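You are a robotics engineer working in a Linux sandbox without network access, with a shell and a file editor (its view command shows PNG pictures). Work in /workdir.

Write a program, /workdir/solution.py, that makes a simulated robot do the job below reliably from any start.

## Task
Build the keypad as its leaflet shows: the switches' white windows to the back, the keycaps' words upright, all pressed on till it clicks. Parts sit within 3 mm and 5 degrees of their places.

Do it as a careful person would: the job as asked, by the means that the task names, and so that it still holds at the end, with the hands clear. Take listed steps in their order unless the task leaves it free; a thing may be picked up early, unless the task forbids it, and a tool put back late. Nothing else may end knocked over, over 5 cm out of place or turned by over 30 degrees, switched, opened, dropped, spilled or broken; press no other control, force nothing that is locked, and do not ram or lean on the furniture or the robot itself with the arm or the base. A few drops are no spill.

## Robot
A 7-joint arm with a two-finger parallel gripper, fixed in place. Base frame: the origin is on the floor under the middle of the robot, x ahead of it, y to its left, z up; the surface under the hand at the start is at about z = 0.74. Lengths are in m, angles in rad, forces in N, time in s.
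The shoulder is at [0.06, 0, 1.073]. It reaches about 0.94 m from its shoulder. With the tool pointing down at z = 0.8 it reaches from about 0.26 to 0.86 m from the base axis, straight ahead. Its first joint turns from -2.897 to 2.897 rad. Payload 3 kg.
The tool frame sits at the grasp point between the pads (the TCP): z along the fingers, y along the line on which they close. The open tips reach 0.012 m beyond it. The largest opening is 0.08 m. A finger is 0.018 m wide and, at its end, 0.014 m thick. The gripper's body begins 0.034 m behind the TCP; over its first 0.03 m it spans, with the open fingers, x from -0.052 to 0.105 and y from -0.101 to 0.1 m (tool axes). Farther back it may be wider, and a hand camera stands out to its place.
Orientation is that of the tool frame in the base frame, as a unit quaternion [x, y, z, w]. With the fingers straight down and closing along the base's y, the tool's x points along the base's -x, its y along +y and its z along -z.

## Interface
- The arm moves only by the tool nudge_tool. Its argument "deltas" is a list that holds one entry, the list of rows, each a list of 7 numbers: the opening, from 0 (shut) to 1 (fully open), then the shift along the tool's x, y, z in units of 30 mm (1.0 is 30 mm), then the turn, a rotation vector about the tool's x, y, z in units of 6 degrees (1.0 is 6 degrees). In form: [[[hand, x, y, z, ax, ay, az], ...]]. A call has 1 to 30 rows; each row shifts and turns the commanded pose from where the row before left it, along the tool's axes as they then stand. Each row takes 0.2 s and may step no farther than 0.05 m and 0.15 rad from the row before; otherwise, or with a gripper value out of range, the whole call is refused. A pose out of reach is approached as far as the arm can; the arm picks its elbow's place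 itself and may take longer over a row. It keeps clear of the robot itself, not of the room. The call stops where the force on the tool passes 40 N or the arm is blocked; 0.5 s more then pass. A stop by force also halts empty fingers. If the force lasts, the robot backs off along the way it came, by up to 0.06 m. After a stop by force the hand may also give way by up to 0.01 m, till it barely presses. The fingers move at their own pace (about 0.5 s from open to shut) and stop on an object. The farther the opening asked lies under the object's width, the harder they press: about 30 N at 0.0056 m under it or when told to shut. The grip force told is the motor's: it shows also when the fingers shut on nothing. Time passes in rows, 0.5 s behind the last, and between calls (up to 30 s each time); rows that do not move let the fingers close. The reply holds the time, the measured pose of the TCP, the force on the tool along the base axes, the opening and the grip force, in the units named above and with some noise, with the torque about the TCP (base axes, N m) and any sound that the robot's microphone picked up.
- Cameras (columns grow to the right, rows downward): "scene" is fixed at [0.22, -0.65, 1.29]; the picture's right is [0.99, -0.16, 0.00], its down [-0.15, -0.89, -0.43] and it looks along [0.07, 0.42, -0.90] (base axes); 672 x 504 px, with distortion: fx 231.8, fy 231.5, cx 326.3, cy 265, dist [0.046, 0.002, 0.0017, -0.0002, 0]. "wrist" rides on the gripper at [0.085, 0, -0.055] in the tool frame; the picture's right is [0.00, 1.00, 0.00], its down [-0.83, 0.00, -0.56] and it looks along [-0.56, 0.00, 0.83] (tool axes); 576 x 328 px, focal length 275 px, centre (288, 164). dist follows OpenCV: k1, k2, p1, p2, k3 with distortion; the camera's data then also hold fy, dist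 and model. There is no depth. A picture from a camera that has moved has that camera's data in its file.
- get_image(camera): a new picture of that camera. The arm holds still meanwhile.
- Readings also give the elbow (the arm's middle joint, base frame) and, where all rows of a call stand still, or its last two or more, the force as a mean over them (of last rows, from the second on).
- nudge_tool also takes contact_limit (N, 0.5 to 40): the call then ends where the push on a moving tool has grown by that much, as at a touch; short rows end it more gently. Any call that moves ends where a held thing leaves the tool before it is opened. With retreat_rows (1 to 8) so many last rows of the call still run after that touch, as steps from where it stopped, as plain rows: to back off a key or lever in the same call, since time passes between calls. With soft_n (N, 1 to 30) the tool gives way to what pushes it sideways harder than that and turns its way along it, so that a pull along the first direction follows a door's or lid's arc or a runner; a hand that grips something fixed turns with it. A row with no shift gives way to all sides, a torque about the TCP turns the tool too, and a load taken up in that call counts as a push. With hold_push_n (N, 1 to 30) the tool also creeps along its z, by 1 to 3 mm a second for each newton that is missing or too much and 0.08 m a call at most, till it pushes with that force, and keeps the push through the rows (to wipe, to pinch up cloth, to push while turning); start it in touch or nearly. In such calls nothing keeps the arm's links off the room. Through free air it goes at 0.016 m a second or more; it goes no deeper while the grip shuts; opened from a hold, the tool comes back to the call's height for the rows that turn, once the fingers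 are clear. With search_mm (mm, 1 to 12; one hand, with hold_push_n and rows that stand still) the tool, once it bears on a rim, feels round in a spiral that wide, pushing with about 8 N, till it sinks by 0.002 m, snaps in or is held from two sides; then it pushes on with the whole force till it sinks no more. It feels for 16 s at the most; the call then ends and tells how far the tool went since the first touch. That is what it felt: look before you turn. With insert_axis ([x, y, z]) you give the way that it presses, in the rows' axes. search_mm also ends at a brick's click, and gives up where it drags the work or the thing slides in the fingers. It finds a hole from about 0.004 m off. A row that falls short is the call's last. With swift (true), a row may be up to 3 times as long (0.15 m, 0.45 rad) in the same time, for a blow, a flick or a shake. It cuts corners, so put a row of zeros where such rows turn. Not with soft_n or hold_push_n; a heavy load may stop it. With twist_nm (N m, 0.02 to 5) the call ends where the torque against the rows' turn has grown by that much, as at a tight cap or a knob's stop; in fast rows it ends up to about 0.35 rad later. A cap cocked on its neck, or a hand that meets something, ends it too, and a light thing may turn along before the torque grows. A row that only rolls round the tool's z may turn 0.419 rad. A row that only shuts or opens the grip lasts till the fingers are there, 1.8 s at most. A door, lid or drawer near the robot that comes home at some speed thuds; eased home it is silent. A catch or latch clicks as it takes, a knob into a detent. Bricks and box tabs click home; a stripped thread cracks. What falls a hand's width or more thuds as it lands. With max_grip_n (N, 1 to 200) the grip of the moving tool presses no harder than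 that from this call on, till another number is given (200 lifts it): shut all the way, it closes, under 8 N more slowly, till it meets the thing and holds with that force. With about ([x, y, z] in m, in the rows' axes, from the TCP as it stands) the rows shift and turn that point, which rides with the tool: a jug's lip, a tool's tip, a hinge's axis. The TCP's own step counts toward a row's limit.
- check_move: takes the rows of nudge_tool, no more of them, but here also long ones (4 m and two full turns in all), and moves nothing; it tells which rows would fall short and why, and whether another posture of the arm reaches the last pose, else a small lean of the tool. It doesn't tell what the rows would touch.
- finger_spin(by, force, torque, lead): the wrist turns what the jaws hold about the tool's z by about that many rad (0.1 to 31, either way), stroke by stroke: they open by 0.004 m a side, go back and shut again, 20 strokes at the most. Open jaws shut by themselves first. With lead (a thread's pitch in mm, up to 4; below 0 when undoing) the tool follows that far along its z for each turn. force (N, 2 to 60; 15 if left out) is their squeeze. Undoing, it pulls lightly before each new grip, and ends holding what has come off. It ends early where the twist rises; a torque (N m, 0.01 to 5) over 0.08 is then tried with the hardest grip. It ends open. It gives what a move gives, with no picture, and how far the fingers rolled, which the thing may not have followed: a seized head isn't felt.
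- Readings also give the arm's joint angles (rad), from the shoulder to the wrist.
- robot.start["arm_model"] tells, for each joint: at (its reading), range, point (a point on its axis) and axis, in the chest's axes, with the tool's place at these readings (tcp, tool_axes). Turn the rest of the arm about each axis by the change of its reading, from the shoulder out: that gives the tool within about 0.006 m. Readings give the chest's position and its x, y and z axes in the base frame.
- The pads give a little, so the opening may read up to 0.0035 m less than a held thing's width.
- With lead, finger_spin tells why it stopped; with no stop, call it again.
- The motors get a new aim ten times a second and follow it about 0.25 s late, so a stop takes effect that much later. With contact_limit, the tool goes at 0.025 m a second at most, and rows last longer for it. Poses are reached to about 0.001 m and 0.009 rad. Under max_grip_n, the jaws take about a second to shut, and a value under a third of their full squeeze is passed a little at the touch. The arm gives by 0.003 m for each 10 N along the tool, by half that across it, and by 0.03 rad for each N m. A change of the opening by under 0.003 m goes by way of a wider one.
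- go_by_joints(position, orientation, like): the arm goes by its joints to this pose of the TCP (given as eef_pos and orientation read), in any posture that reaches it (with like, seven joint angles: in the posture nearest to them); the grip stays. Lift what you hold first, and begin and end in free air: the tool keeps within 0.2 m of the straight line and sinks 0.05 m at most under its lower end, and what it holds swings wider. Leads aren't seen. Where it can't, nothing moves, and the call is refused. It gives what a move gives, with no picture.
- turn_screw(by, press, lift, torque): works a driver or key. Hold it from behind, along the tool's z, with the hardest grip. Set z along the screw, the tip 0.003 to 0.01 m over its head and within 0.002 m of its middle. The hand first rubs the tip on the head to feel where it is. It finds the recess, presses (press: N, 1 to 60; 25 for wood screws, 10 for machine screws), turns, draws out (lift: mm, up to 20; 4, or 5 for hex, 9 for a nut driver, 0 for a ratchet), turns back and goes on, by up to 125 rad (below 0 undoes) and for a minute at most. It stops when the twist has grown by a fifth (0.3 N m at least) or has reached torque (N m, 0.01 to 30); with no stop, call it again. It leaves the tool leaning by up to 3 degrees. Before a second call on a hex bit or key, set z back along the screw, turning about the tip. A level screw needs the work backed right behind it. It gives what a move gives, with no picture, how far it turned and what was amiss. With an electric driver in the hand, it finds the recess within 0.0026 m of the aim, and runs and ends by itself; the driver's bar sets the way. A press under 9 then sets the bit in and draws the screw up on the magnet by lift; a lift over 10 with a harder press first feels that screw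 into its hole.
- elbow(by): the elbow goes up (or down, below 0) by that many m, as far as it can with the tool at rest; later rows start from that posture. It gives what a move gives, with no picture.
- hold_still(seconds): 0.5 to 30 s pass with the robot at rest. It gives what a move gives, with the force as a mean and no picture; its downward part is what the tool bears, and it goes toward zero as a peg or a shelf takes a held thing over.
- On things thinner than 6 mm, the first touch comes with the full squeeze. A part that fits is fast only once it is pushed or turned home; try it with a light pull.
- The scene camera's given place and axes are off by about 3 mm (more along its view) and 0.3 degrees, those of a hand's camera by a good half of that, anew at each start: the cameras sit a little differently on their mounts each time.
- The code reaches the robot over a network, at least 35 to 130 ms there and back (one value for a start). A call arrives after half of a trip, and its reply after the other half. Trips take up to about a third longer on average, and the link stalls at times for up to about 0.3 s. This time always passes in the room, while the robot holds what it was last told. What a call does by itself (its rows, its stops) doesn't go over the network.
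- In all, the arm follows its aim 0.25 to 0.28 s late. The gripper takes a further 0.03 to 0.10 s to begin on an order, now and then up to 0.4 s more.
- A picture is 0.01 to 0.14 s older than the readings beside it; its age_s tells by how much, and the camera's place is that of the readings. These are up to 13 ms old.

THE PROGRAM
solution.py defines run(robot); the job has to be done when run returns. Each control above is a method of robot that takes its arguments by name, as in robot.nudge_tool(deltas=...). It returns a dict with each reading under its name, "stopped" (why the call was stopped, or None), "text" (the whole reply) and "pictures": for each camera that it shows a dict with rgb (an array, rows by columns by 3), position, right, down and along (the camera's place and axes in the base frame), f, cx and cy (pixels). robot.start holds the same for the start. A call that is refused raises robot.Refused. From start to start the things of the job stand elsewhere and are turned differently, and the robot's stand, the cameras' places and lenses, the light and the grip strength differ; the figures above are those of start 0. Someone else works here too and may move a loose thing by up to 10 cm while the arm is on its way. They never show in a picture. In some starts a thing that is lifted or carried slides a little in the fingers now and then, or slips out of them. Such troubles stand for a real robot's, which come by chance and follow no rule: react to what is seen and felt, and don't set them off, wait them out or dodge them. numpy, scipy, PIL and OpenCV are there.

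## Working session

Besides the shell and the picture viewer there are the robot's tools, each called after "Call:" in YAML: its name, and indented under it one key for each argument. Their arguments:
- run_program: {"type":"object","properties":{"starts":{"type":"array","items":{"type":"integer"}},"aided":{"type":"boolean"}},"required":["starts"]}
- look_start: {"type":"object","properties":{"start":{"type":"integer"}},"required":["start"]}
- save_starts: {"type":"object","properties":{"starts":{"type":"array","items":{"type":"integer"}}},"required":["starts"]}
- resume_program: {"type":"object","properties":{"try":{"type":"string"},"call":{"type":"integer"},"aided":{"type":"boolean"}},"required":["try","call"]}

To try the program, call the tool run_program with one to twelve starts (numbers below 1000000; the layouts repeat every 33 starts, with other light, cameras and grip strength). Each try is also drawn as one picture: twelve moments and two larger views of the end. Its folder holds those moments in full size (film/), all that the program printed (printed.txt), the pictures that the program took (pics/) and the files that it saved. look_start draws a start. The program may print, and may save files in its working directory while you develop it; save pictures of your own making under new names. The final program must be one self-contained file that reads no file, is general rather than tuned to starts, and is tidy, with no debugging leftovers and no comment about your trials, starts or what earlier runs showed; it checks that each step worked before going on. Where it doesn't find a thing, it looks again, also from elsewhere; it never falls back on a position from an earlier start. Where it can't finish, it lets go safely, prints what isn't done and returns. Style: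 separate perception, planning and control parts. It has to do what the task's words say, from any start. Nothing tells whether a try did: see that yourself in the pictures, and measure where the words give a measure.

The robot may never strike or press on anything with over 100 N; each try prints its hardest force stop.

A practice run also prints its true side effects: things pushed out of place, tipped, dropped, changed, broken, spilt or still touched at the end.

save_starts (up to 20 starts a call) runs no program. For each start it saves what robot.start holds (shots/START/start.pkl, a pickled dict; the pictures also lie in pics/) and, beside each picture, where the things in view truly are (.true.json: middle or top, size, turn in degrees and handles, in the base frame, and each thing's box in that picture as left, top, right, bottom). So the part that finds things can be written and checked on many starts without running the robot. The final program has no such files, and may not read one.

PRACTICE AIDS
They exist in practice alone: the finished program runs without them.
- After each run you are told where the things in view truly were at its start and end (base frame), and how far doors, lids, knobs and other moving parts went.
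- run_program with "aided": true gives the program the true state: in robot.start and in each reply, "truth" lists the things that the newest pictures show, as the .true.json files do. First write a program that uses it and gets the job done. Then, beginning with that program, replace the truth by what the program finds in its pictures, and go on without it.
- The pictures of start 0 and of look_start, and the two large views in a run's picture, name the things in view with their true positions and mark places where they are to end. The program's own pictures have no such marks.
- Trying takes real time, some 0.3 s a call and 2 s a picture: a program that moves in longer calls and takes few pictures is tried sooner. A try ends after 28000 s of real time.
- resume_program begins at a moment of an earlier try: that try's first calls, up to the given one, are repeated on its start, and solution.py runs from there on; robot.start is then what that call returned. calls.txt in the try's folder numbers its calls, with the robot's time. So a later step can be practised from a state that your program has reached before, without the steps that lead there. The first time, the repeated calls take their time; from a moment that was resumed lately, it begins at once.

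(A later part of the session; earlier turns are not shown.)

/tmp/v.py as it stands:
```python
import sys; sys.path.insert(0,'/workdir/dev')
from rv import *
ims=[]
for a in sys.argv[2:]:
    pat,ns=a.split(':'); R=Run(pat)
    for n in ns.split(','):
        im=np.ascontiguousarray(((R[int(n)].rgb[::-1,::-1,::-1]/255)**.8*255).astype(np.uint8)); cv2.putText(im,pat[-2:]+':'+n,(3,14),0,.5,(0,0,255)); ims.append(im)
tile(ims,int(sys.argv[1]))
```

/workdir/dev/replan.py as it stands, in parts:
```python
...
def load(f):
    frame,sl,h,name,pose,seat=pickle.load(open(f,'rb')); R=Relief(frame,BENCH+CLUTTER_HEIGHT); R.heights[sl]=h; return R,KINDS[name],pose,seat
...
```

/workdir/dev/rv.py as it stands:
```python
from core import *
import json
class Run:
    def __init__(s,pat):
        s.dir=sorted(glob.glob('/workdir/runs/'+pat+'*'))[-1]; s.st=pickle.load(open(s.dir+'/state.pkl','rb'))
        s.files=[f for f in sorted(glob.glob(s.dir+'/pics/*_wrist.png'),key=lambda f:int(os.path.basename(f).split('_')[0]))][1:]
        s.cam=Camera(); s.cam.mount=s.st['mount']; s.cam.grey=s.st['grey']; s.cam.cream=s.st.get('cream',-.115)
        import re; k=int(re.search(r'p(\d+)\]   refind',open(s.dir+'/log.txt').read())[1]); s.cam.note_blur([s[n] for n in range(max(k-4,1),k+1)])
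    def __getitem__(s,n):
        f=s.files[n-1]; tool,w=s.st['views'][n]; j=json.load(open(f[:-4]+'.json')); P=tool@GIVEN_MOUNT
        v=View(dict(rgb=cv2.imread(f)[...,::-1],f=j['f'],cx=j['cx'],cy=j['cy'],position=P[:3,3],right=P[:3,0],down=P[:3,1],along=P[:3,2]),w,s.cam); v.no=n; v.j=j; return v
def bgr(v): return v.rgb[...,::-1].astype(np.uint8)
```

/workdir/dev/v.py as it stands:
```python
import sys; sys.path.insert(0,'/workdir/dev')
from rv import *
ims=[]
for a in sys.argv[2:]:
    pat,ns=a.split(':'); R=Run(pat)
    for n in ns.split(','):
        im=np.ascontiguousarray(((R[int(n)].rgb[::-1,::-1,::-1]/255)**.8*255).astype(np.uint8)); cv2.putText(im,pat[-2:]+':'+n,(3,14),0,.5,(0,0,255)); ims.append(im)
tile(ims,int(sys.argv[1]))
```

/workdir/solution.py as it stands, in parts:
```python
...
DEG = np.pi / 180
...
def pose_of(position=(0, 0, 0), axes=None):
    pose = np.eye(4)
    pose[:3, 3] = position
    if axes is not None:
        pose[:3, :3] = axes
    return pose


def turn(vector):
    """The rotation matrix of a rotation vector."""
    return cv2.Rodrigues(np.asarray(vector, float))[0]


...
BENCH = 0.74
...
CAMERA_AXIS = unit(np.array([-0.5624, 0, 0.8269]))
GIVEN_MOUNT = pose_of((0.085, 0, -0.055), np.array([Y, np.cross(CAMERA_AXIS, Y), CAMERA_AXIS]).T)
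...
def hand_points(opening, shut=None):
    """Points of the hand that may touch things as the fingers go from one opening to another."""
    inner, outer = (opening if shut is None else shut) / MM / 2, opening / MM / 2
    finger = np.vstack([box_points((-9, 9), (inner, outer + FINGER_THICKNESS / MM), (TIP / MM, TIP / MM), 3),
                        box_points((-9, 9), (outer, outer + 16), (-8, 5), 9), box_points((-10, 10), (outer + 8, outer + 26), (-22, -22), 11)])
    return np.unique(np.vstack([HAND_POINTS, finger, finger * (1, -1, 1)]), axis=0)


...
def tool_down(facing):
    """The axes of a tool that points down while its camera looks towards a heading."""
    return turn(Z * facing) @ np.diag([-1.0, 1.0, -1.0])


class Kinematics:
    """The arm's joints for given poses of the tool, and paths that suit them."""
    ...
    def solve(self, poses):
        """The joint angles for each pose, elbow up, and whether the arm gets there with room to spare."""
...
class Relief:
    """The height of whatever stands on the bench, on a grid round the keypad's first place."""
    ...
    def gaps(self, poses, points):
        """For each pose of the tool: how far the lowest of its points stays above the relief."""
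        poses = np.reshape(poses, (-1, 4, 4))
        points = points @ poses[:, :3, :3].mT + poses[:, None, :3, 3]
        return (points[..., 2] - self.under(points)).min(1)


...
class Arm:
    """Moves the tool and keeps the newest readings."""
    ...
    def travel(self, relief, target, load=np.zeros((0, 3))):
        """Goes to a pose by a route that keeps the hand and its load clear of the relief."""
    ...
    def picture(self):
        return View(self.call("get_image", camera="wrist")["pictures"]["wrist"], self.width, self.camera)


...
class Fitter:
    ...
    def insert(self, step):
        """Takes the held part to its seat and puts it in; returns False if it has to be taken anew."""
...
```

View /tmp/a.png

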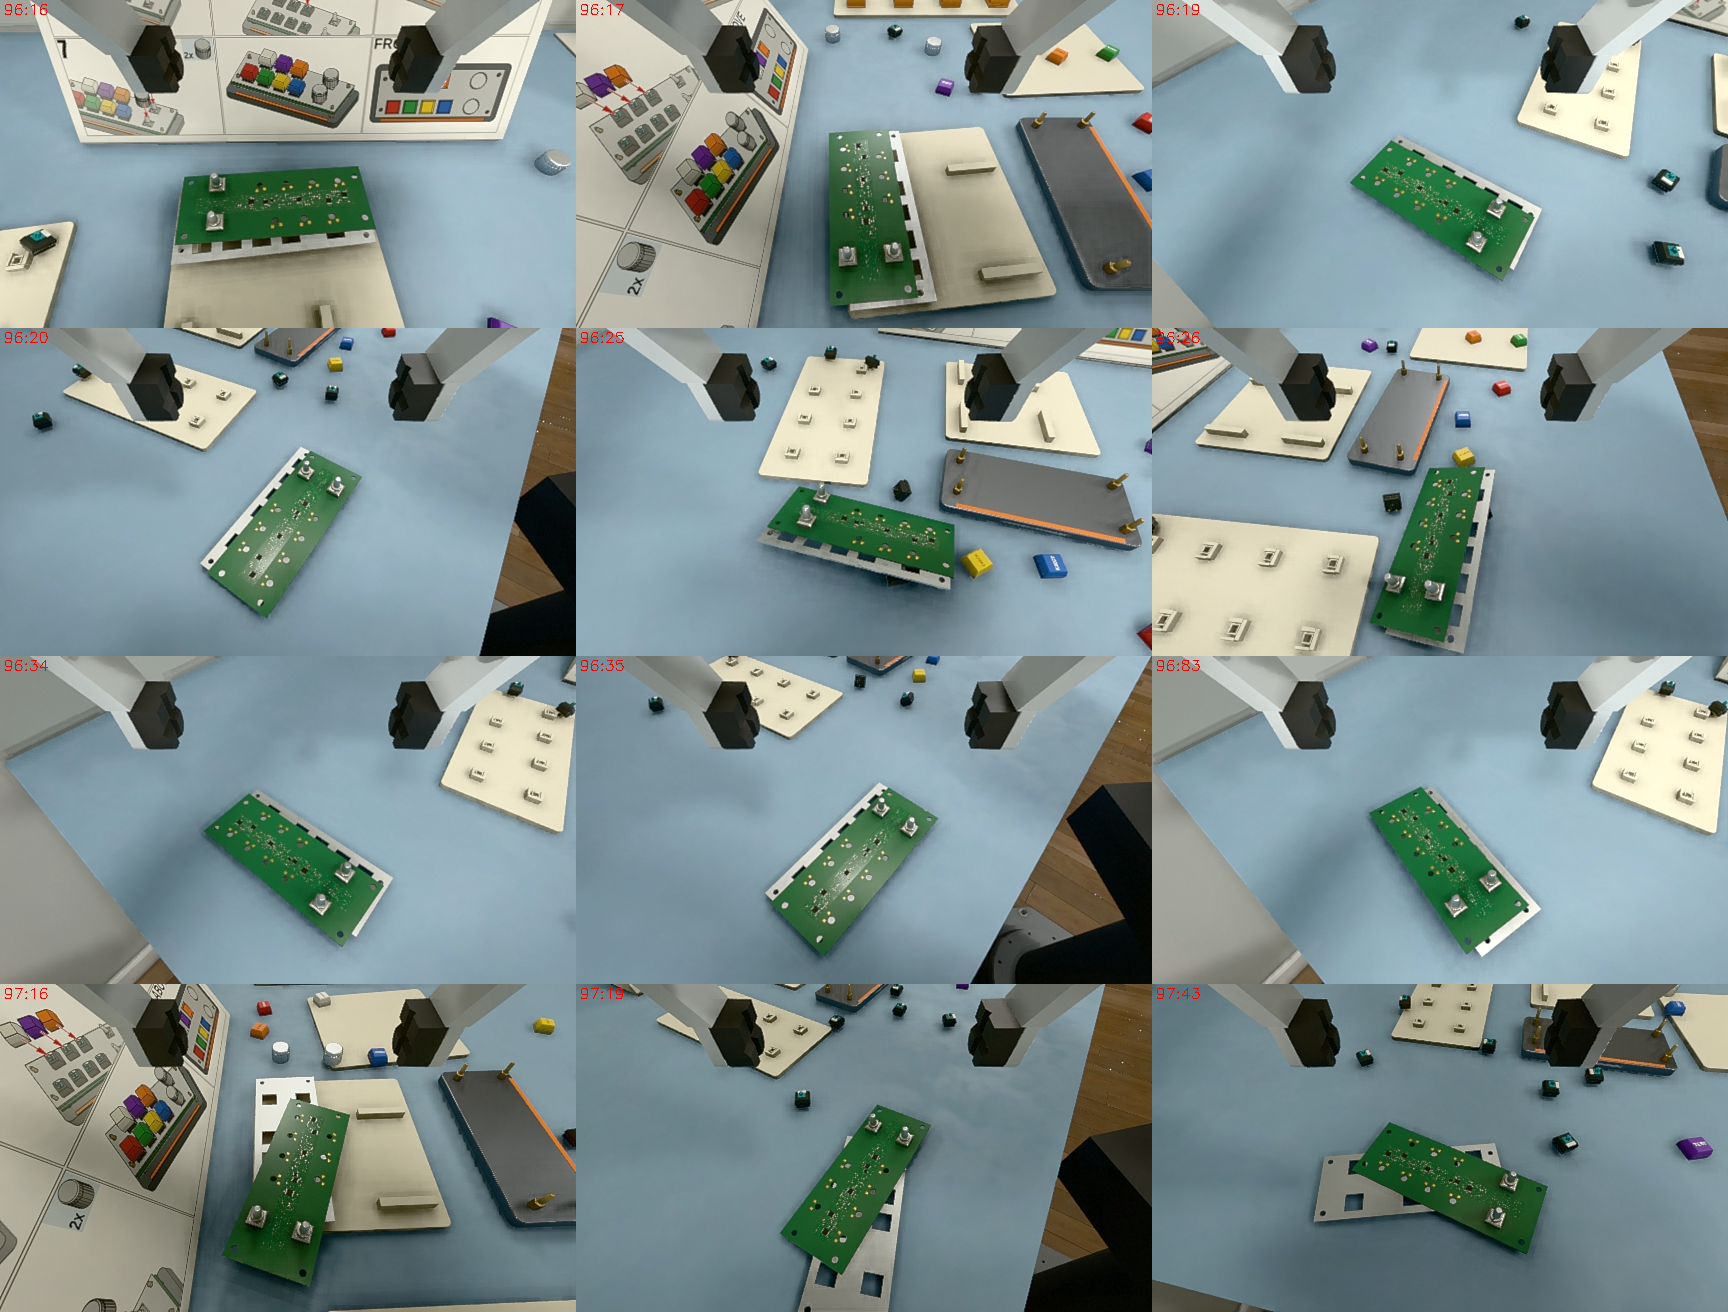

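```bash
cd /workdir && cat dev/exph.py dev/exp1.py dev/lastpics.py; ls runs | grep -E "^05[0-2]|^04[0-9]" | tr '\n' ' '; cat runs/051*/printed.txt | head -70 | cut -c1-160
```

```text
import pickle as _p
def setup(robot):
    st = _p.load(open('/workdir/shots/13/start.pkl', 'rb')) if False else None
    class A(Arm):
        def __init__(s, robot):
            s.robot = robot; s.camera = Camera(); s.hand = 0.0; s.sounds = ''; s.take(robot.start); s.aim = s.pose
    return A(robot)
def P(arm, t=''): print(t, np.round(arm.pose[:3, 3] * 1e3, 1), 'tilt %.1f' % (180 - tilt_of(arm.pose) / DEG), 'w %.1f' % (arm.width * 1e3), 'F', arm.force, arm.sounds); arm.sounds = ''
def weigh(arm, t=3):
    r = arm.robot.hold_still(seconds=t); arm.take(r); print('   weigh', r.get('mean force'), r.get('ft_torque'), [k for k in r if 'mean' in k])
def run(robot):
    arm = setup(robot); P(arm)
    K = Kinematics(_p.load(open('/workdir/shots/13/start.pkl', 'rb'))) if False else None
    D = turn(Z * 74.5 * DEG) @ turn(X * np.pi)
    spot = pose_of((0.42, 0.03, 0.93), D)
    arm.through([shifted(arm.aim, 0.1 * Z), spot], 0.02, rest=2); P(arm)
    steep = spot @ turned(Y * -72 * DEG)
    arm.through([steep], swing=0.06, rest=2); P(arm); print(arm.joints)
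    robot.get_image(camera='wrist')
    arm.feel_to(shifted(steep, -0.09 * Z), 2); P(arm, 'touch')
    way = steep[:3, 0]
    for k in range(40):
        arm.move_by(way * (1.0 if arm.force @ -way < 15 else 0.2) * MM, rest=2)
        if k % 3 == 0: P(arm, str(k))
        if k % 12 == 0: robot.get_image(camera='wrist')
    robot.get_image(camera='wrist')
    arm.through([steep], 0.01, rest=2)
    w = arm.weigh(); print('w %.2f' % w, 'width %.1f' % (arm.width * 1e3))
    robot.get_image(camera='wrist')
import cv2, glob, numpy as np, sys
d=sorted(glob.glob('/workdir/runs/*'))[-1]
fs=sorted(glob.glob(d+'/pics/*wrist.png'))[-int(sys.argv[1]):]
ims=[cv2.imread(f) for f in fs]
c=int(sys.argv[2]) if len(sys.argv)>2 else 3
while len(ims)%c: ims.append(np.zeros_like(ims[0]))
cv2.imwrite('/tmp/a.png',np.vstack([np.hstack(ims[i:i+c]) for i in range(0,len(ims),c)]))
040_start78 041_start78 042_start78 043_start78 044_start78 045_start78 046_start78 047_start79 048_start79 049_start79 050_start79 051_start79 052_start79  [ 738.5 -127.3  796. ] tilt 3.3 w 56.9 F [ 0.02 -0.02 -0.75] 
 [395.1   9.4 786.4] tilt 0.5 w 56.9 F [-0.03  0.01 -1.25] 
rolled 30 True [403.2  17.7 805.3] tilt 35.6 w 57.1 F [-0.09 -0.34  0.25] 
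0 w 0.79 width 57.1
rolled -30 True [392.5  21.2 806.4] tilt 35.3 w 57.1 F [-0.05 -0.03 -0.43] 
1 w 0.67 width 57.1
rolled 40 True [404.5  16.5 807.8] tilt 44.2 w 57.1 F [ 0.11  0.02 -0.68] 
2 w 0.66 width 57.1
rolled -40 True [391.5  19.8 808.6] tilt 43.9 w 57.1 F [-0.38 -0.13 -0.47] 
3 w 0.75 width 57.1
```

```bash
cd /workdir && cat runs/052*/printed.txt | head -50 | cut -c1-160; ls runs/052*/pics runs/051*/pics | head -50; sed -n 125,175p src/20_product.py
```

```text
 [ 738.5 -127.3  796. ] tilt 3.3 w 56.9 F [ 0.02 -0.02 -0.75] 
 [420.9  30.  931.4] tilt 0.2 w 56.9 F [-0.51  0.18 -0.76] 
 [420.2  28.6 931.8] tilt 71.9 w 56.9 F [ 0.01 -0.24 -0.66] 
[-0.679  0.682  1.23   2.295 -1.045  2.084 -3.229]
touch [419.8  29.2 888.7] tilt 71.7 w 56.9 F [ 0.5  0.1 -0.1] 
0 [419.5  29.6 888.7] tilt 71.6 w 56.9 F [ 0.13  0.21 -1.04] 
3 [419.8  30.6 885.8] tilt 71.6 w 56.9 F [ 0.25 -0.22  0.16] 
6 [420.3  31.2 882.2] tilt 71.6 w 56.9 F [-0.05  0.25 -0.09] 
9 [420.3  32.5 878.9] tilt 71.6 w 56.9 F [ 0.09 -0.38  0.06] 
12 [420.2  34.1 876.8] tilt 71.6 w 56.9 F [0.08 0.14 0.28] 
15 [421.   34.1 873.9] tilt 72.0 w 56.9 F [ 0.05 -0.1   1.06] 
18 [421.2  36.  870.5] tilt 72.1 w 56.9 F [-0.31  0.23  0.08] 
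21 [421.3  36.2 867.8] tilt 72.0 w 56.9 F [-0.26 -0.19 -0.03] 
24 [422.   37.5 865.4] tilt 72.1 w 56.9 F [-0.11  0.11 -0.19] 
27 [422.8  38.  862.6] tilt 72.1 w 56.9 F [ 0.    0.34 -0.71] 
30 [422.7  39.1 859.2] tilt 72.1 w 56.9 F [ 0.1   0.2  -0.42] 
33 [423.  41. 856.] tilt 72.1 w 56.9 F [-0.03 -0.2  -0.21] 
36 [423.5  40.4 853.4] tilt 72.1 w 56.9 F [ 0.14  0.05 -0.42] 
39 [423.2  41.8 851. ] tilt 72.1 w 56.9 F [ 0.21 -0.12 -0.6 ] 
w 0.73 width 56.9
runs/051_start79/pics:
062_wrist.json
062_wrist.png
067_wrist.json
067_wrist.png
072_wrist.json
072_wrist.png
076_wrist.json
076_wrist.png
081_wrist.json
081_wrist.png
085_wrist.json
085_wrist.png
090_wrist.json
090_wrist.png
094_wrist.json
094_wrist.png

runs/052_start79/pics:
059_wrist.json
059_wrist.png
066_wrist.json
066_wrist.png
081_wrist.json
081_wrist.png
096_wrist.json
096_wrist.png
110_wrist.json
110_wrist.png
115_wrist.json
115_wrist.png
119_wrist.json
119_wrist.png
         + [Step(f"{colour} keycap", CAP_KINDS[colour], at, 27.15) for colour, at in KEYS.items()]
         + [Step("front knob", KNOB_KIND, SHAFTS[1], 27, yaw=-30), Step("back knob", KNOB_KIND, SHAFTS[0], 27, yaw=90)])
SEAT_PLAY = 1.9 * MM


@cache
def keypad_shape(count):
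    """The keypad after so many steps."""
    return Shape(BASE.solids + [solid.moved(step.seat[:3, 3]) for step in STEPS[:count] for solid in step.kind.shape.solids
                                if count < 2 or solid.material not in ("bare", "gold", "socket", "feet")], 1.2)


LEAFLET = Shape([Solid("paper", square(420, 203, (0, 98.5)), 10, 265, square(420, 56, (0, 172)))], 6)
LEAFLET_SLOPE = np.tan(60 * DEG)

CAMERA_AXIS = unit(np.array([-0.5624, 0, 0.8269]))
GIVEN_MOUNT = pose_of((0.085, 0, -0.055), np.array([Y, np.cross(CAMERA_AXIS, Y), CAMERA_AXIS]).T)
FULL_OPENING = 0.08


def finger_shape(opening):
    gap = opening / MM / 2
    return Shape([solid for side in (1, -1) for solid in (
        Solid("finger", square(18, 16, (0, side * (gap + 8))), -8, 9.5, square(18, 14.5, (0, side * (gap + 7.25)))),
        Solid("finger", square(21, 16, (0, side * (gap + 19))), -40, -7, square(18, 9, (0, side * (gap + 12)))))], 4)


def box_points(xs, ys, zs, spacing):
    """Points through a box that is given by its bounds in mm."""
    ranges = [np.linspace(low, high, int((high - low) / spacing) + 2) for low, high in (xs, ys, zs)]
    return np.stack(np.meshgrid(*ranges), -1).reshape(-1, 3) * MM


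TIP, PAD_WIDTH, FINGER_THICKNESS = 12.3 * MM, 18 * MM, 14.3 * MM
HAND_POINTS = np.vstack([box_points((-50, 37), (-95, 95), (-32.1, -32), 12), box_points((-52, 40), (-102, 102), (-90, -47), 50),
                         box_points((62, 77), (-27, 27), (-34.1, -34), 12), box_points((92, 107), (-27, 27), (-53.1, -53), 12),
                         box_points((-65, 110), (-65, 65), (-130, -85), 70), box_points((-65, 65), (-65, 65), (-280, -180), 130)])


def hand_points(opening, shut=None):
    """Points of the hand that may touch things as the fingers go from one opening to another."""
    inner, outer = (opening if shut is None else shut) / MM / 2, opening / MM / 2
    finger = np.vstack([box_points((-9, 9), (inner, outer + FINGER_THICKNESS / MM), (TIP / MM, TIP / MM), 3),
                        box_points((-9, 9), (outer, outer + 16), (-8, 5), 9), box_points((-10, 10), (outer + 8, outer + 26), (-22, -22), 11)])
    return np.unique(np.vstack([HAND_POINTS, finger, finger * (1, -1, 1)]), axis=0)


REST_POINTS = np.unique(hand_points(0) * (1, 0, 1), axis=0)
```

```bash
cd /workdir && python - <<'E'
import cv2,glob,numpy as np
fs=sorted(glob.glob('runs/052*/pics/*.png'))+sorted(glob.glob('runs/051*/pics/*.png'))[:5]
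ims=[cv2.imread(f) for f in fs]
cv2.imwrite('/tmp/a.png',np.vstack([np.hstack(ims[i:i+3]) for i in range(0,12,3)]))
E
```

```text
(no output)
```

View /tmp/a.png

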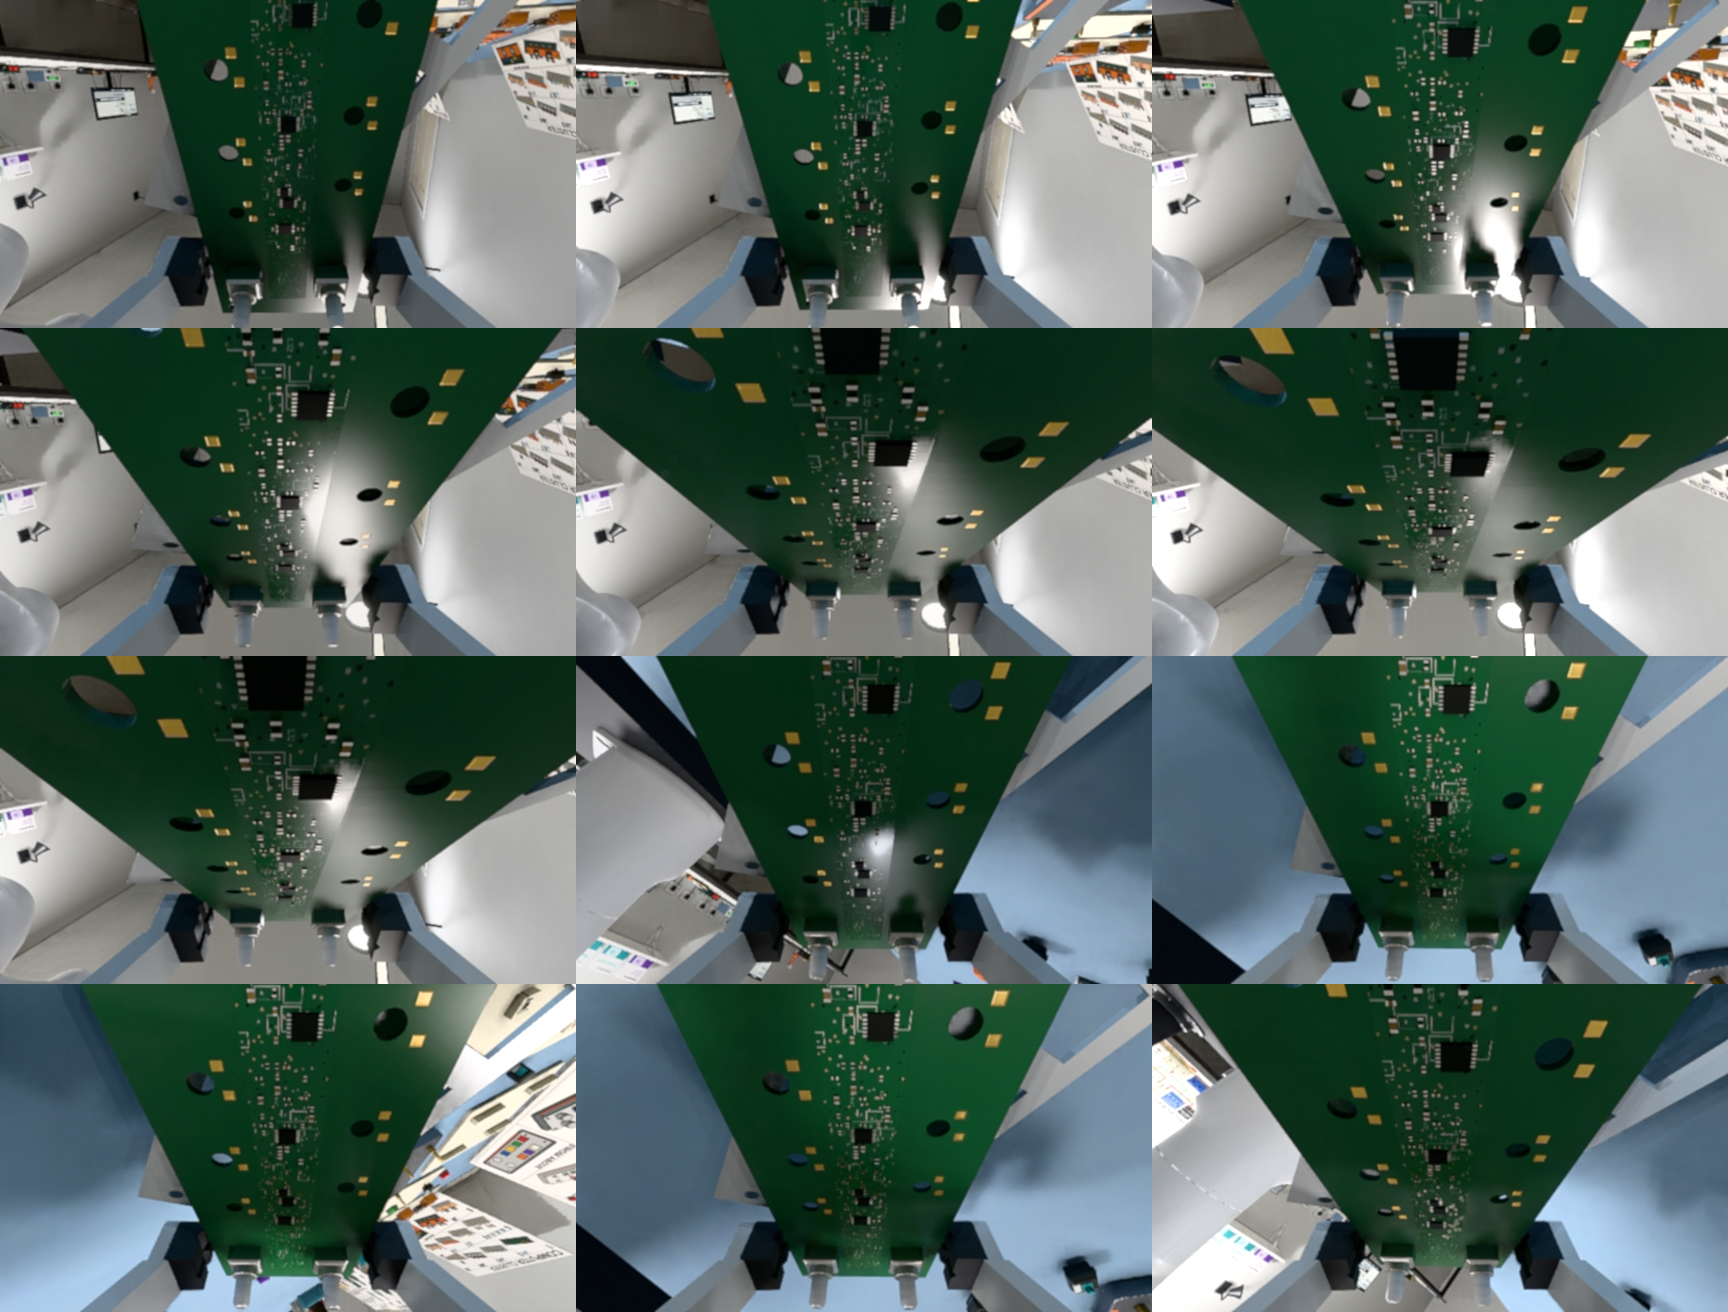

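```bash
cd /workdir && for s in 78 79 81; do grep -E "seen board|grasp|picked|WEIGHT|survey" runs/039_start$s/log.txt | head -5 | cut -c1-170; ls runs/039_start$s/relief* | head -2; done; cd dev; python v.py 3 039_start79:12,13,16,17 039_start78:16,17 039_start81:16,17,19
```

```text
[  32   62s p15] survey [8, 9, 10, 11, 12, 13] keypad [ 559.7 -155.6  752. ] yaw -90.3 tilt 0.0 leaflet [  0. 274.   0.] yaw 0.0 tilt 0.0
[  37   70s p17]   seen board [16, 17] [774.6 -85.4 759.1] yaw 90.6 tilt 0.9 edge 0.58 ov 0.78  belief 1.64
[  37   70s p17]   grasp rest 0 hold 4 r 0.699 twist 4 lean 1 pitch 0 askew 0 open 7.0 tip [ 0. 10.]
[  46   90s p18]   picked w 4.9 off [-0.9   0.    0.07]
[  47  100s p18]   WEIGHT 0.67
runs/039_start78/relief102.png
runs/039_start78/relief113.png
[  30   54s p14] survey [7, 8, 9, 10, 11, 12] keypad [ 559.9 -205.4  752. ] yaw -90.4 tilt 0.0 leaflet [  0. 272.   0.] yaw -0.0 tilt 0.0
[  34   61s p16]   seen board [15, 16] [ 753.1 -159.5  760.1] yaw 115.8 tilt 3.3 edge 0.60 ov 0.93  belief 1.76
[  34   61s p16]   grasp MOUNTS hold 0 r 0.690 twist 126 lean 3 pitch 0 askew 0 open 7.0 tip [36.  -3.2]
[  41   80s p17]   picked w 56.8 off [-0.17  0.   -0.03]
[  42   91s p17]   WEIGHT 0.75
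runs/039_start79/relief14.png
runs/039_start79/relief141.png
[  32   61s p15] survey [8, 9, 10, 11, 12, 13] keypad [ 560.3 -205.1  752. ] yaw -90.1 tilt 0.0 leaflet [  0. 270.  -0.] yaw -0.0 tilt 0.0
[  36   69s p17]   seen board [16, 17] [ 722.3 -184.7  759.8] yaw 178.9 tilt 3.3 edge 0.79 ov 0.91  belief 2.69
[  36   69s p17]   grasp MOUNTS hold 0 r 0.676 twist 195 lean 3 pitch 0 askew 0 open 7.0 tip [12.  -3.2]
[  46   94s p18]   picked w 56.9 off [ 0.24  0.   -0.58]
[  47  104s p18]   WEIGHT 0.69
runs/039_start81/relief105.png
runs/039_start81/relief117.png
```

View /tmp/a.png

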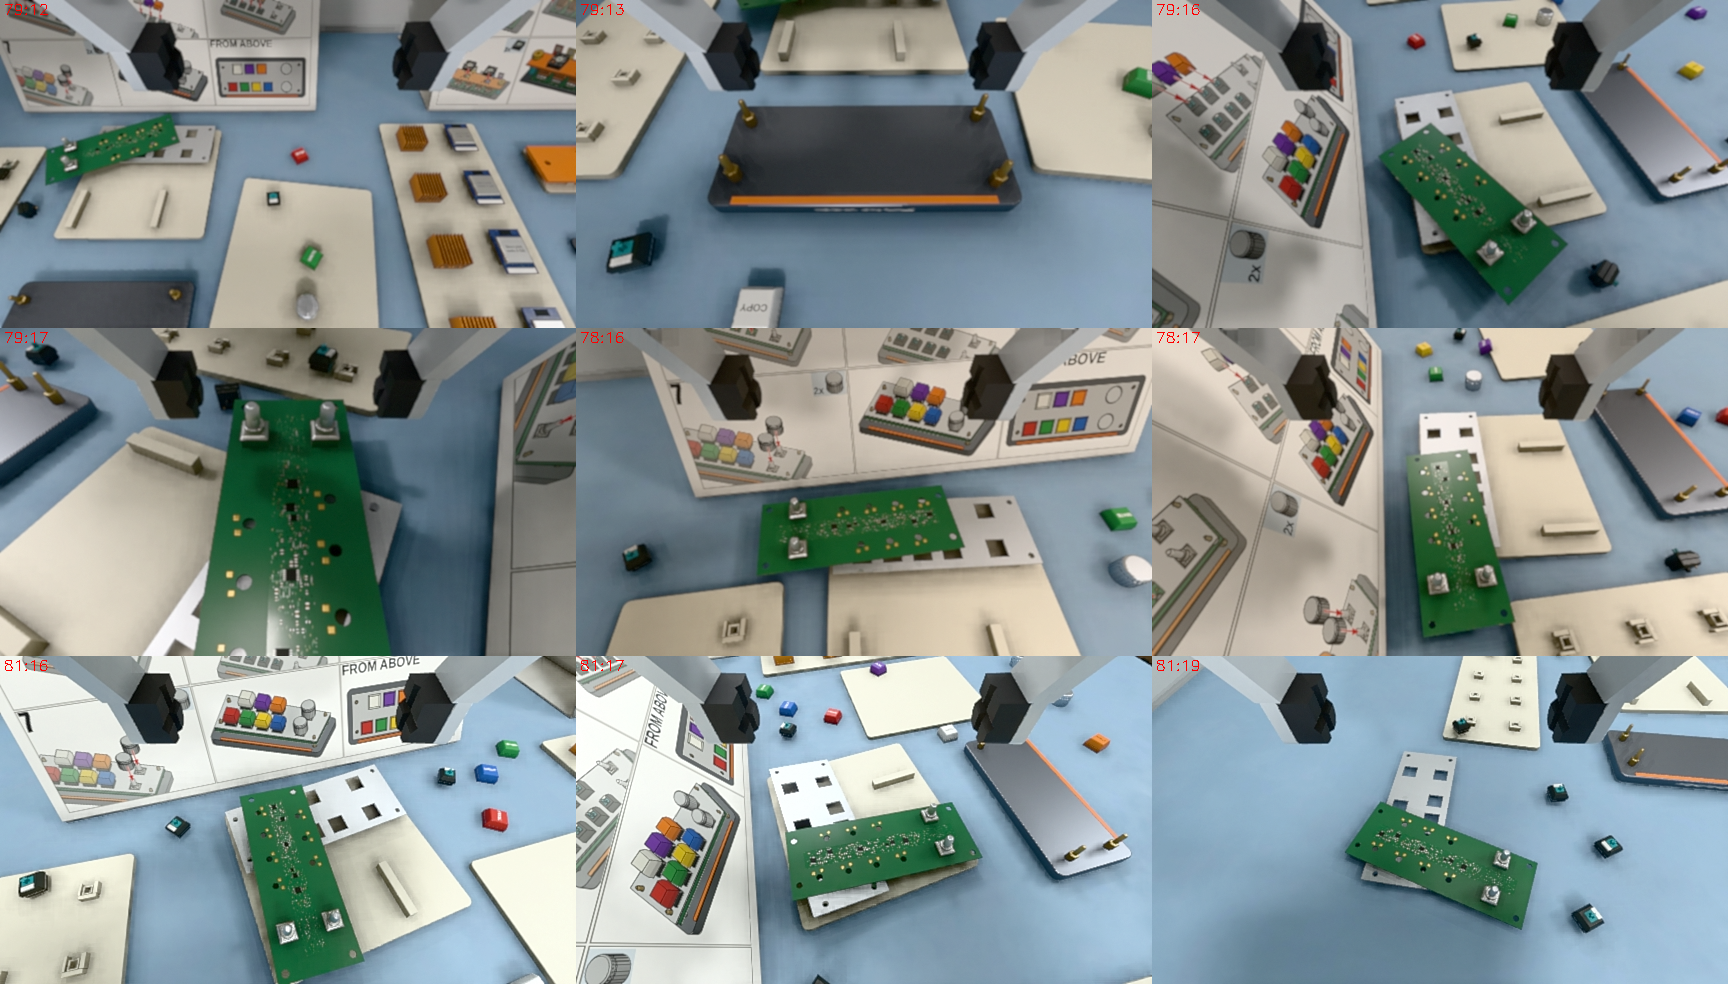

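```bash
cd /workdir && cat > dev/exp1.py <<'E'
def run(robot):
    arm = Arm(robot); K = arm.kinematics
    air = Relief(pose_of((0.56, -0.255, BENCH)), BENCH + 0.04)
    def go(eye, facing, pitch):
        R = tool_down(facing * DEG) @ turn(Y * pitch * DEG)
        p = pose_of(np.array(eye) - R @ GIVEN_MOUNT[:3, 3], R)
        print(eye, facing, pitch, K.solve(p)[1], 'gap', air.gaps(p, hand_points(0.08)), 'look', p[:3,:3] @ CAMERA_AXIS)
        if K.solve(p)[1][0] and air.gaps(p, hand_points(0.08))[0] > -0.03:
            try: arm.travel(air, p); arm.picture()
            except Mishap as m: print(m)
    for pitch in (40, 50):
        go((0.63, -0.255, 0.785), 0, pitch)
    go((0.66, -0.39, 0.778), 45, 45)
    go((0.62, -0.255, 0.87), 0, 50)
    go((0.66, -0.20, 0.90), 0, 56)
E
cat src/*.py dev/exp1.py > solution.py
```

```text
(no output)
```

Call:
run_program:
  starts: [77]

```text
start 77: the program ran to its end; ended at 0 s after 0 calls; force stops 0; side effects: none; picture: runs/054_start77/film.png
truly, at the start (base frame, m): keypad board middle [0.68, 0.048, 0.751], turned -159.0 degrees; switch plate middle [0.759, -0.254, 0.754], turned -90.0 degrees; key switch middle [0.788, -0.111, 0.749], turned -9.0 degrees; red keycap middle [0.562, -0.46, 0.751], turned -74.0 degrees; key switch middle [0.466, -0.244, 0.749], turned 131.0 degrees; green keycap middle [0.397, -0.349, 0.745], turned 15.0 degrees; key switch middle [0.385, -0.215, 0.749], turned 93.0 degrees; yellow keycap middle [0.35, -0.312, 0.745], turned 169.0 degrees; key switch middle [0.655, -0.142, 0.749], turned -2.0 degrees; blue keycap middle [0.751, -0.5, 0.745], turned -63.0 degrees; key switch middle [0.784, -0.047, 0.749], turned -164.0 degrees; white keycap middle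 [0.657, -0.48, 0.751], turned -69.0 degrees; key switch middle [0.599, -0.148, 0.749], turned -172.0 degrees; purple keycap middle [0.713, -0.478, 0.745], turned 9.0 degrees; key switch middle [0.474, -0.184, 0.749], turned 38.0 degrees; orange keycap middle [0.683, -0.521, 0.751], turned 104.0 degrees
truly, at the end (base frame, m): keypad board middle [0.68, 0.048, 0.751], turned -159.0 degrees; switch plate middle [0.759, -0.254, 0.754], turned -90.0 degrees; key switch middle [0.788, -0.111, 0.749], turned -9.0 degrees; red keycap middle [0.562, -0.46, 0.751], turned -74.0 degrees; key switch middle [0.466, -0.244, 0.749], turned 131.0 degrees; green keycap middle [0.397, -0.349, 0.745], turned 15.0 degrees; key switch middle [0.385, -0.215, 0.749], turned 93.0 degrees; yellow keycap middle [0.35, -0.312, 0.745], turned 169.0 degrees; key switch middle [0.655, -0.142, 0.749], turned -2.0 degrees; blue keycap middle [0.751, -0.5, 0.745], turned -63.0 degrees; key switch middle [0.784, -0.047, 0.749], turned -164.0 degrees; white keycap middle [0.657, -0.48, 0.751], turned -69.0 degrees; key switch middle [0.599, -0.148, 0.749], turned -172.0 degrees; purple keycap middle [0.713, -0.478, 0.745], turned 9.0 degrees; key switch middle [0.474, -0.184, 0.749], turned 38.0 degrees; orange keycap middle [0.683, -0.521, 0.751], turned 104.0 degrees
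(0.63, -0.255, 0.785) 0 40 [False] gap [-0.1069768] look [-0.10069479  0.         -0.99491736]
(0.63, -0.255, 0.785) 0 50 [False] gap [-0.11320009] look [-0.2719306   0.         -0.96231687]
(0.66, -0.39, 0.778) 45 45 [False] gap [-0.1160563] look [-0.13224621 -0.13224621 -0.98235527]
(0.62, -0.255, 0.87) 0 50 [False] gap [-0.02820009] look [-0.2719306   0.         -0.96231687]
(0.66, -0.2, 0.9) 0 56 [False] gap [-0.00478148] look [-0.37103044  0.         -0.92862071]
```

```bash
cd /workdir && sed -i 's/turn(Y \* pitch \* DEG)/turn(-Y * pitch * DEG)/' dev/exp1.py && cat src/*.py dev/exp1.py > solution.py && python - <<'E'
import sys; sys.path.insert(0,'dev')
from core import *
st=pickle.load(open('shots/11/start.pkl','rb')); K=Kinematics(st)
air = Relief(pose_of((0.56, -0.255, BENCH)), BENCH + 0.04)
for eye,f,pi in [((0.63,-0.255,0.785),0,40),((0.63,-0.255,0.80),0,35),((0.63,-0.255,0.785),0,50),((0.66,-0.39,0.778),45,45),((0.62,-0.255,0.87),0,50),((0.66,-0.2,0.9),0,56),((0.66,-0.15,0.775),-45,45),((0.68,-0.3,0.77),0,45)]:
    R = tool_down(f * DEG) @ turn(-Y * pi * DEG); p = pose_of(np.array(eye) - R @ GIVEN_MOUNT[:3, 3], R)
    print(eye,f,pi,p[:3,3],K.solve(p)[1],air.gaps(p,hand_points(0.08))+0.04)
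E
```

```text
(0.63, -0.255, 0.785) 0 40 [ 0.73 -0.26  0.8 ] [ True] [0.03]
(0.63, -0.255, 0.8) 0 35 [ 0.73 -0.26  0.8 ] [ True] [0.05]
(0.63, -0.255, 0.785) 0 50 [ 0.73 -0.26  0.81] [ True] [0.03]
(0.66, -0.39, 0.778) 45 45 [ 0.73 -0.32  0.8 ] [ True] [0.02]
(0.62, -0.255, 0.87) 0 50 [ 0.72 -0.26  0.9 ] [ True] [0.11]
(0.66, -0.2, 0.9) 0 56 [ 0.75 -0.2   0.94] [ True] [0.14]
(0.66, -0.15, 0.775) -45 45 [ 0.73 -0.22  0.8 ] [ True] [0.02]
(0.68, -0.3, 0.77) 0 45 [ 0.78 -0.3   0.79] [ True] [0.01]
```

Call:
run_program:
  starts: [77]

```text
start 77: the program ran to its end; ended at 15 s after 10 calls; force stops 0; side effects: none; picture: runs/055_start77/film.png
truly, at the start (base frame, m): keypad board middle [0.68, 0.048, 0.751], turned -159.0 degrees; switch plate middle [0.759, -0.254, 0.754], turned -90.0 degrees; key switch middle [0.788, -0.111, 0.749], turned -9.0 degrees; red keycap middle [0.562, -0.46, 0.751], turned -74.0 degrees; key switch middle [0.466, -0.244, 0.749], turned 131.0 degrees; green keycap middle [0.397, -0.349, 0.745], turned 15.0 degrees; key switch middle [0.385, -0.215, 0.749], turned 93.0 degrees; yellow keycap middle [0.35, -0.312, 0.745], turned 169.0 degrees; key switch middle [0.655, -0.142, 0.749], turned -2.0 degrees; blue keycap middle [0.751, -0.5, 0.745], turned -63.0 degrees; key switch middle [0.784, -0.047, 0.749], turned -164.0 degrees; white keycap middle [0.657, -0.48, 0.751], turned -69.0 degrees; key switch middle [0.599, -0.148, 0.749], turned -172.0 degrees; purple keycap middle [0.713, -0.478, 0.745], turned 9.0 degrees; key switch middle [0.474, -0.184, 0.749], turned 38.0 degrees; orange keycap middle [0.683, -0.521, 0.751], turned 104.0 degrees
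truly, at the end (base frame, m): keypad board middle [0.68, 0.048, 0.751], turned -159.0 degrees; switch plate middle [0.759, -0.254, 0.754], turned -90.0 degrees; red keycap middle [0.562, -0.46, 0.751], turned -74.0 degrees; key switch middle [0.466, -0.244, 0.749], turned 131.0 degrees; green keycap middle [0.397, -0.349, 0.745], turned 15.0 degrees; key switch middle [0.385, -0.215, 0.749], turned 93.0 degrees; yellow keycap middle [0.35, -0.312, 0.745], turned 169.0 degrees; key switch middle [0.655, -0.142, 0.749], turned -2.0 degrees; blue keycap middle [0.751, -0.5, 0.745], turned -63.0 degrees; white keycap middle [0.657, -0.48, 0.751], turned -69.0 degrees; key switch middle [0.599, -0.148, 0.749], turned -172.0 degrees; purple keycap middle [0.713, -0.478, 0.745], turned 9.0 degrees; key switch middle [0.474, -0.184, 0.749], turned 38.0 degrees; orange keycap middle [0.683, -0.521, 0.751], turned 104.0 degrees; knurled knob middle [0.491, -0.318, 0.748], turned -48.0 degrees; knurled knob middle [0.719, -0.364, 0.748], turned 91.0 degrees
(0.63, -0.255, 0.785) 0 40 [ True] gap [-0.01067339] look [ 0.96231687  0.         -0.2719306 ]
(0.63, -0.255, 0.785) 0 50 [ True] gap [-0.01313852] look [ 0.99491736  0.         -0.10069479]
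(0.66, -0.39, 0.778) 45 45 [ True] gap [-0.01897053] look [ 0.69463007  0.69463007 -0.18702438]
(0.62, -0.255, 0.87) 0 50 [ True] gap [0.07186148] look [ 0.99491736  0.         -0.10069479]
(0.66, -0.2, 0.9) 0 56 [ True] gap [0.10064282] look [0.99999257 0.         0.00385401]
```

```bash
cd /workdir && python - <<'E'
import cv2,glob,numpy as np
d=sorted(glob.glob('runs/*'))[-1]
fs=sorted(glob.glob(d+'/pics/*wrist.png'))[1:]
print(fs)
ims=[cv2.resize(cv2.imread(f)[::-1,::-1],None,fx=1.5,fy=1.5,interpolation=cv2.INTER_CUBIC) for f in fs]
while len(ims)%2: ims.append(ims[0]*0)
cv2.imwrite('/tmp/a.png',np.vstack([np.hstack(ims[i:i+2]) for i in range(0,len(ims),2)]))
E
```

```text
['runs/055_start77/pics/002_wrist.png', 'runs/055_start77/pics/005_wrist.png', 'runs/055_start77/pics/007_wrist.png', 'runs/055_start77/pics/010_wrist.png', 'runs/055_start77/pics/012_wrist.png']
```

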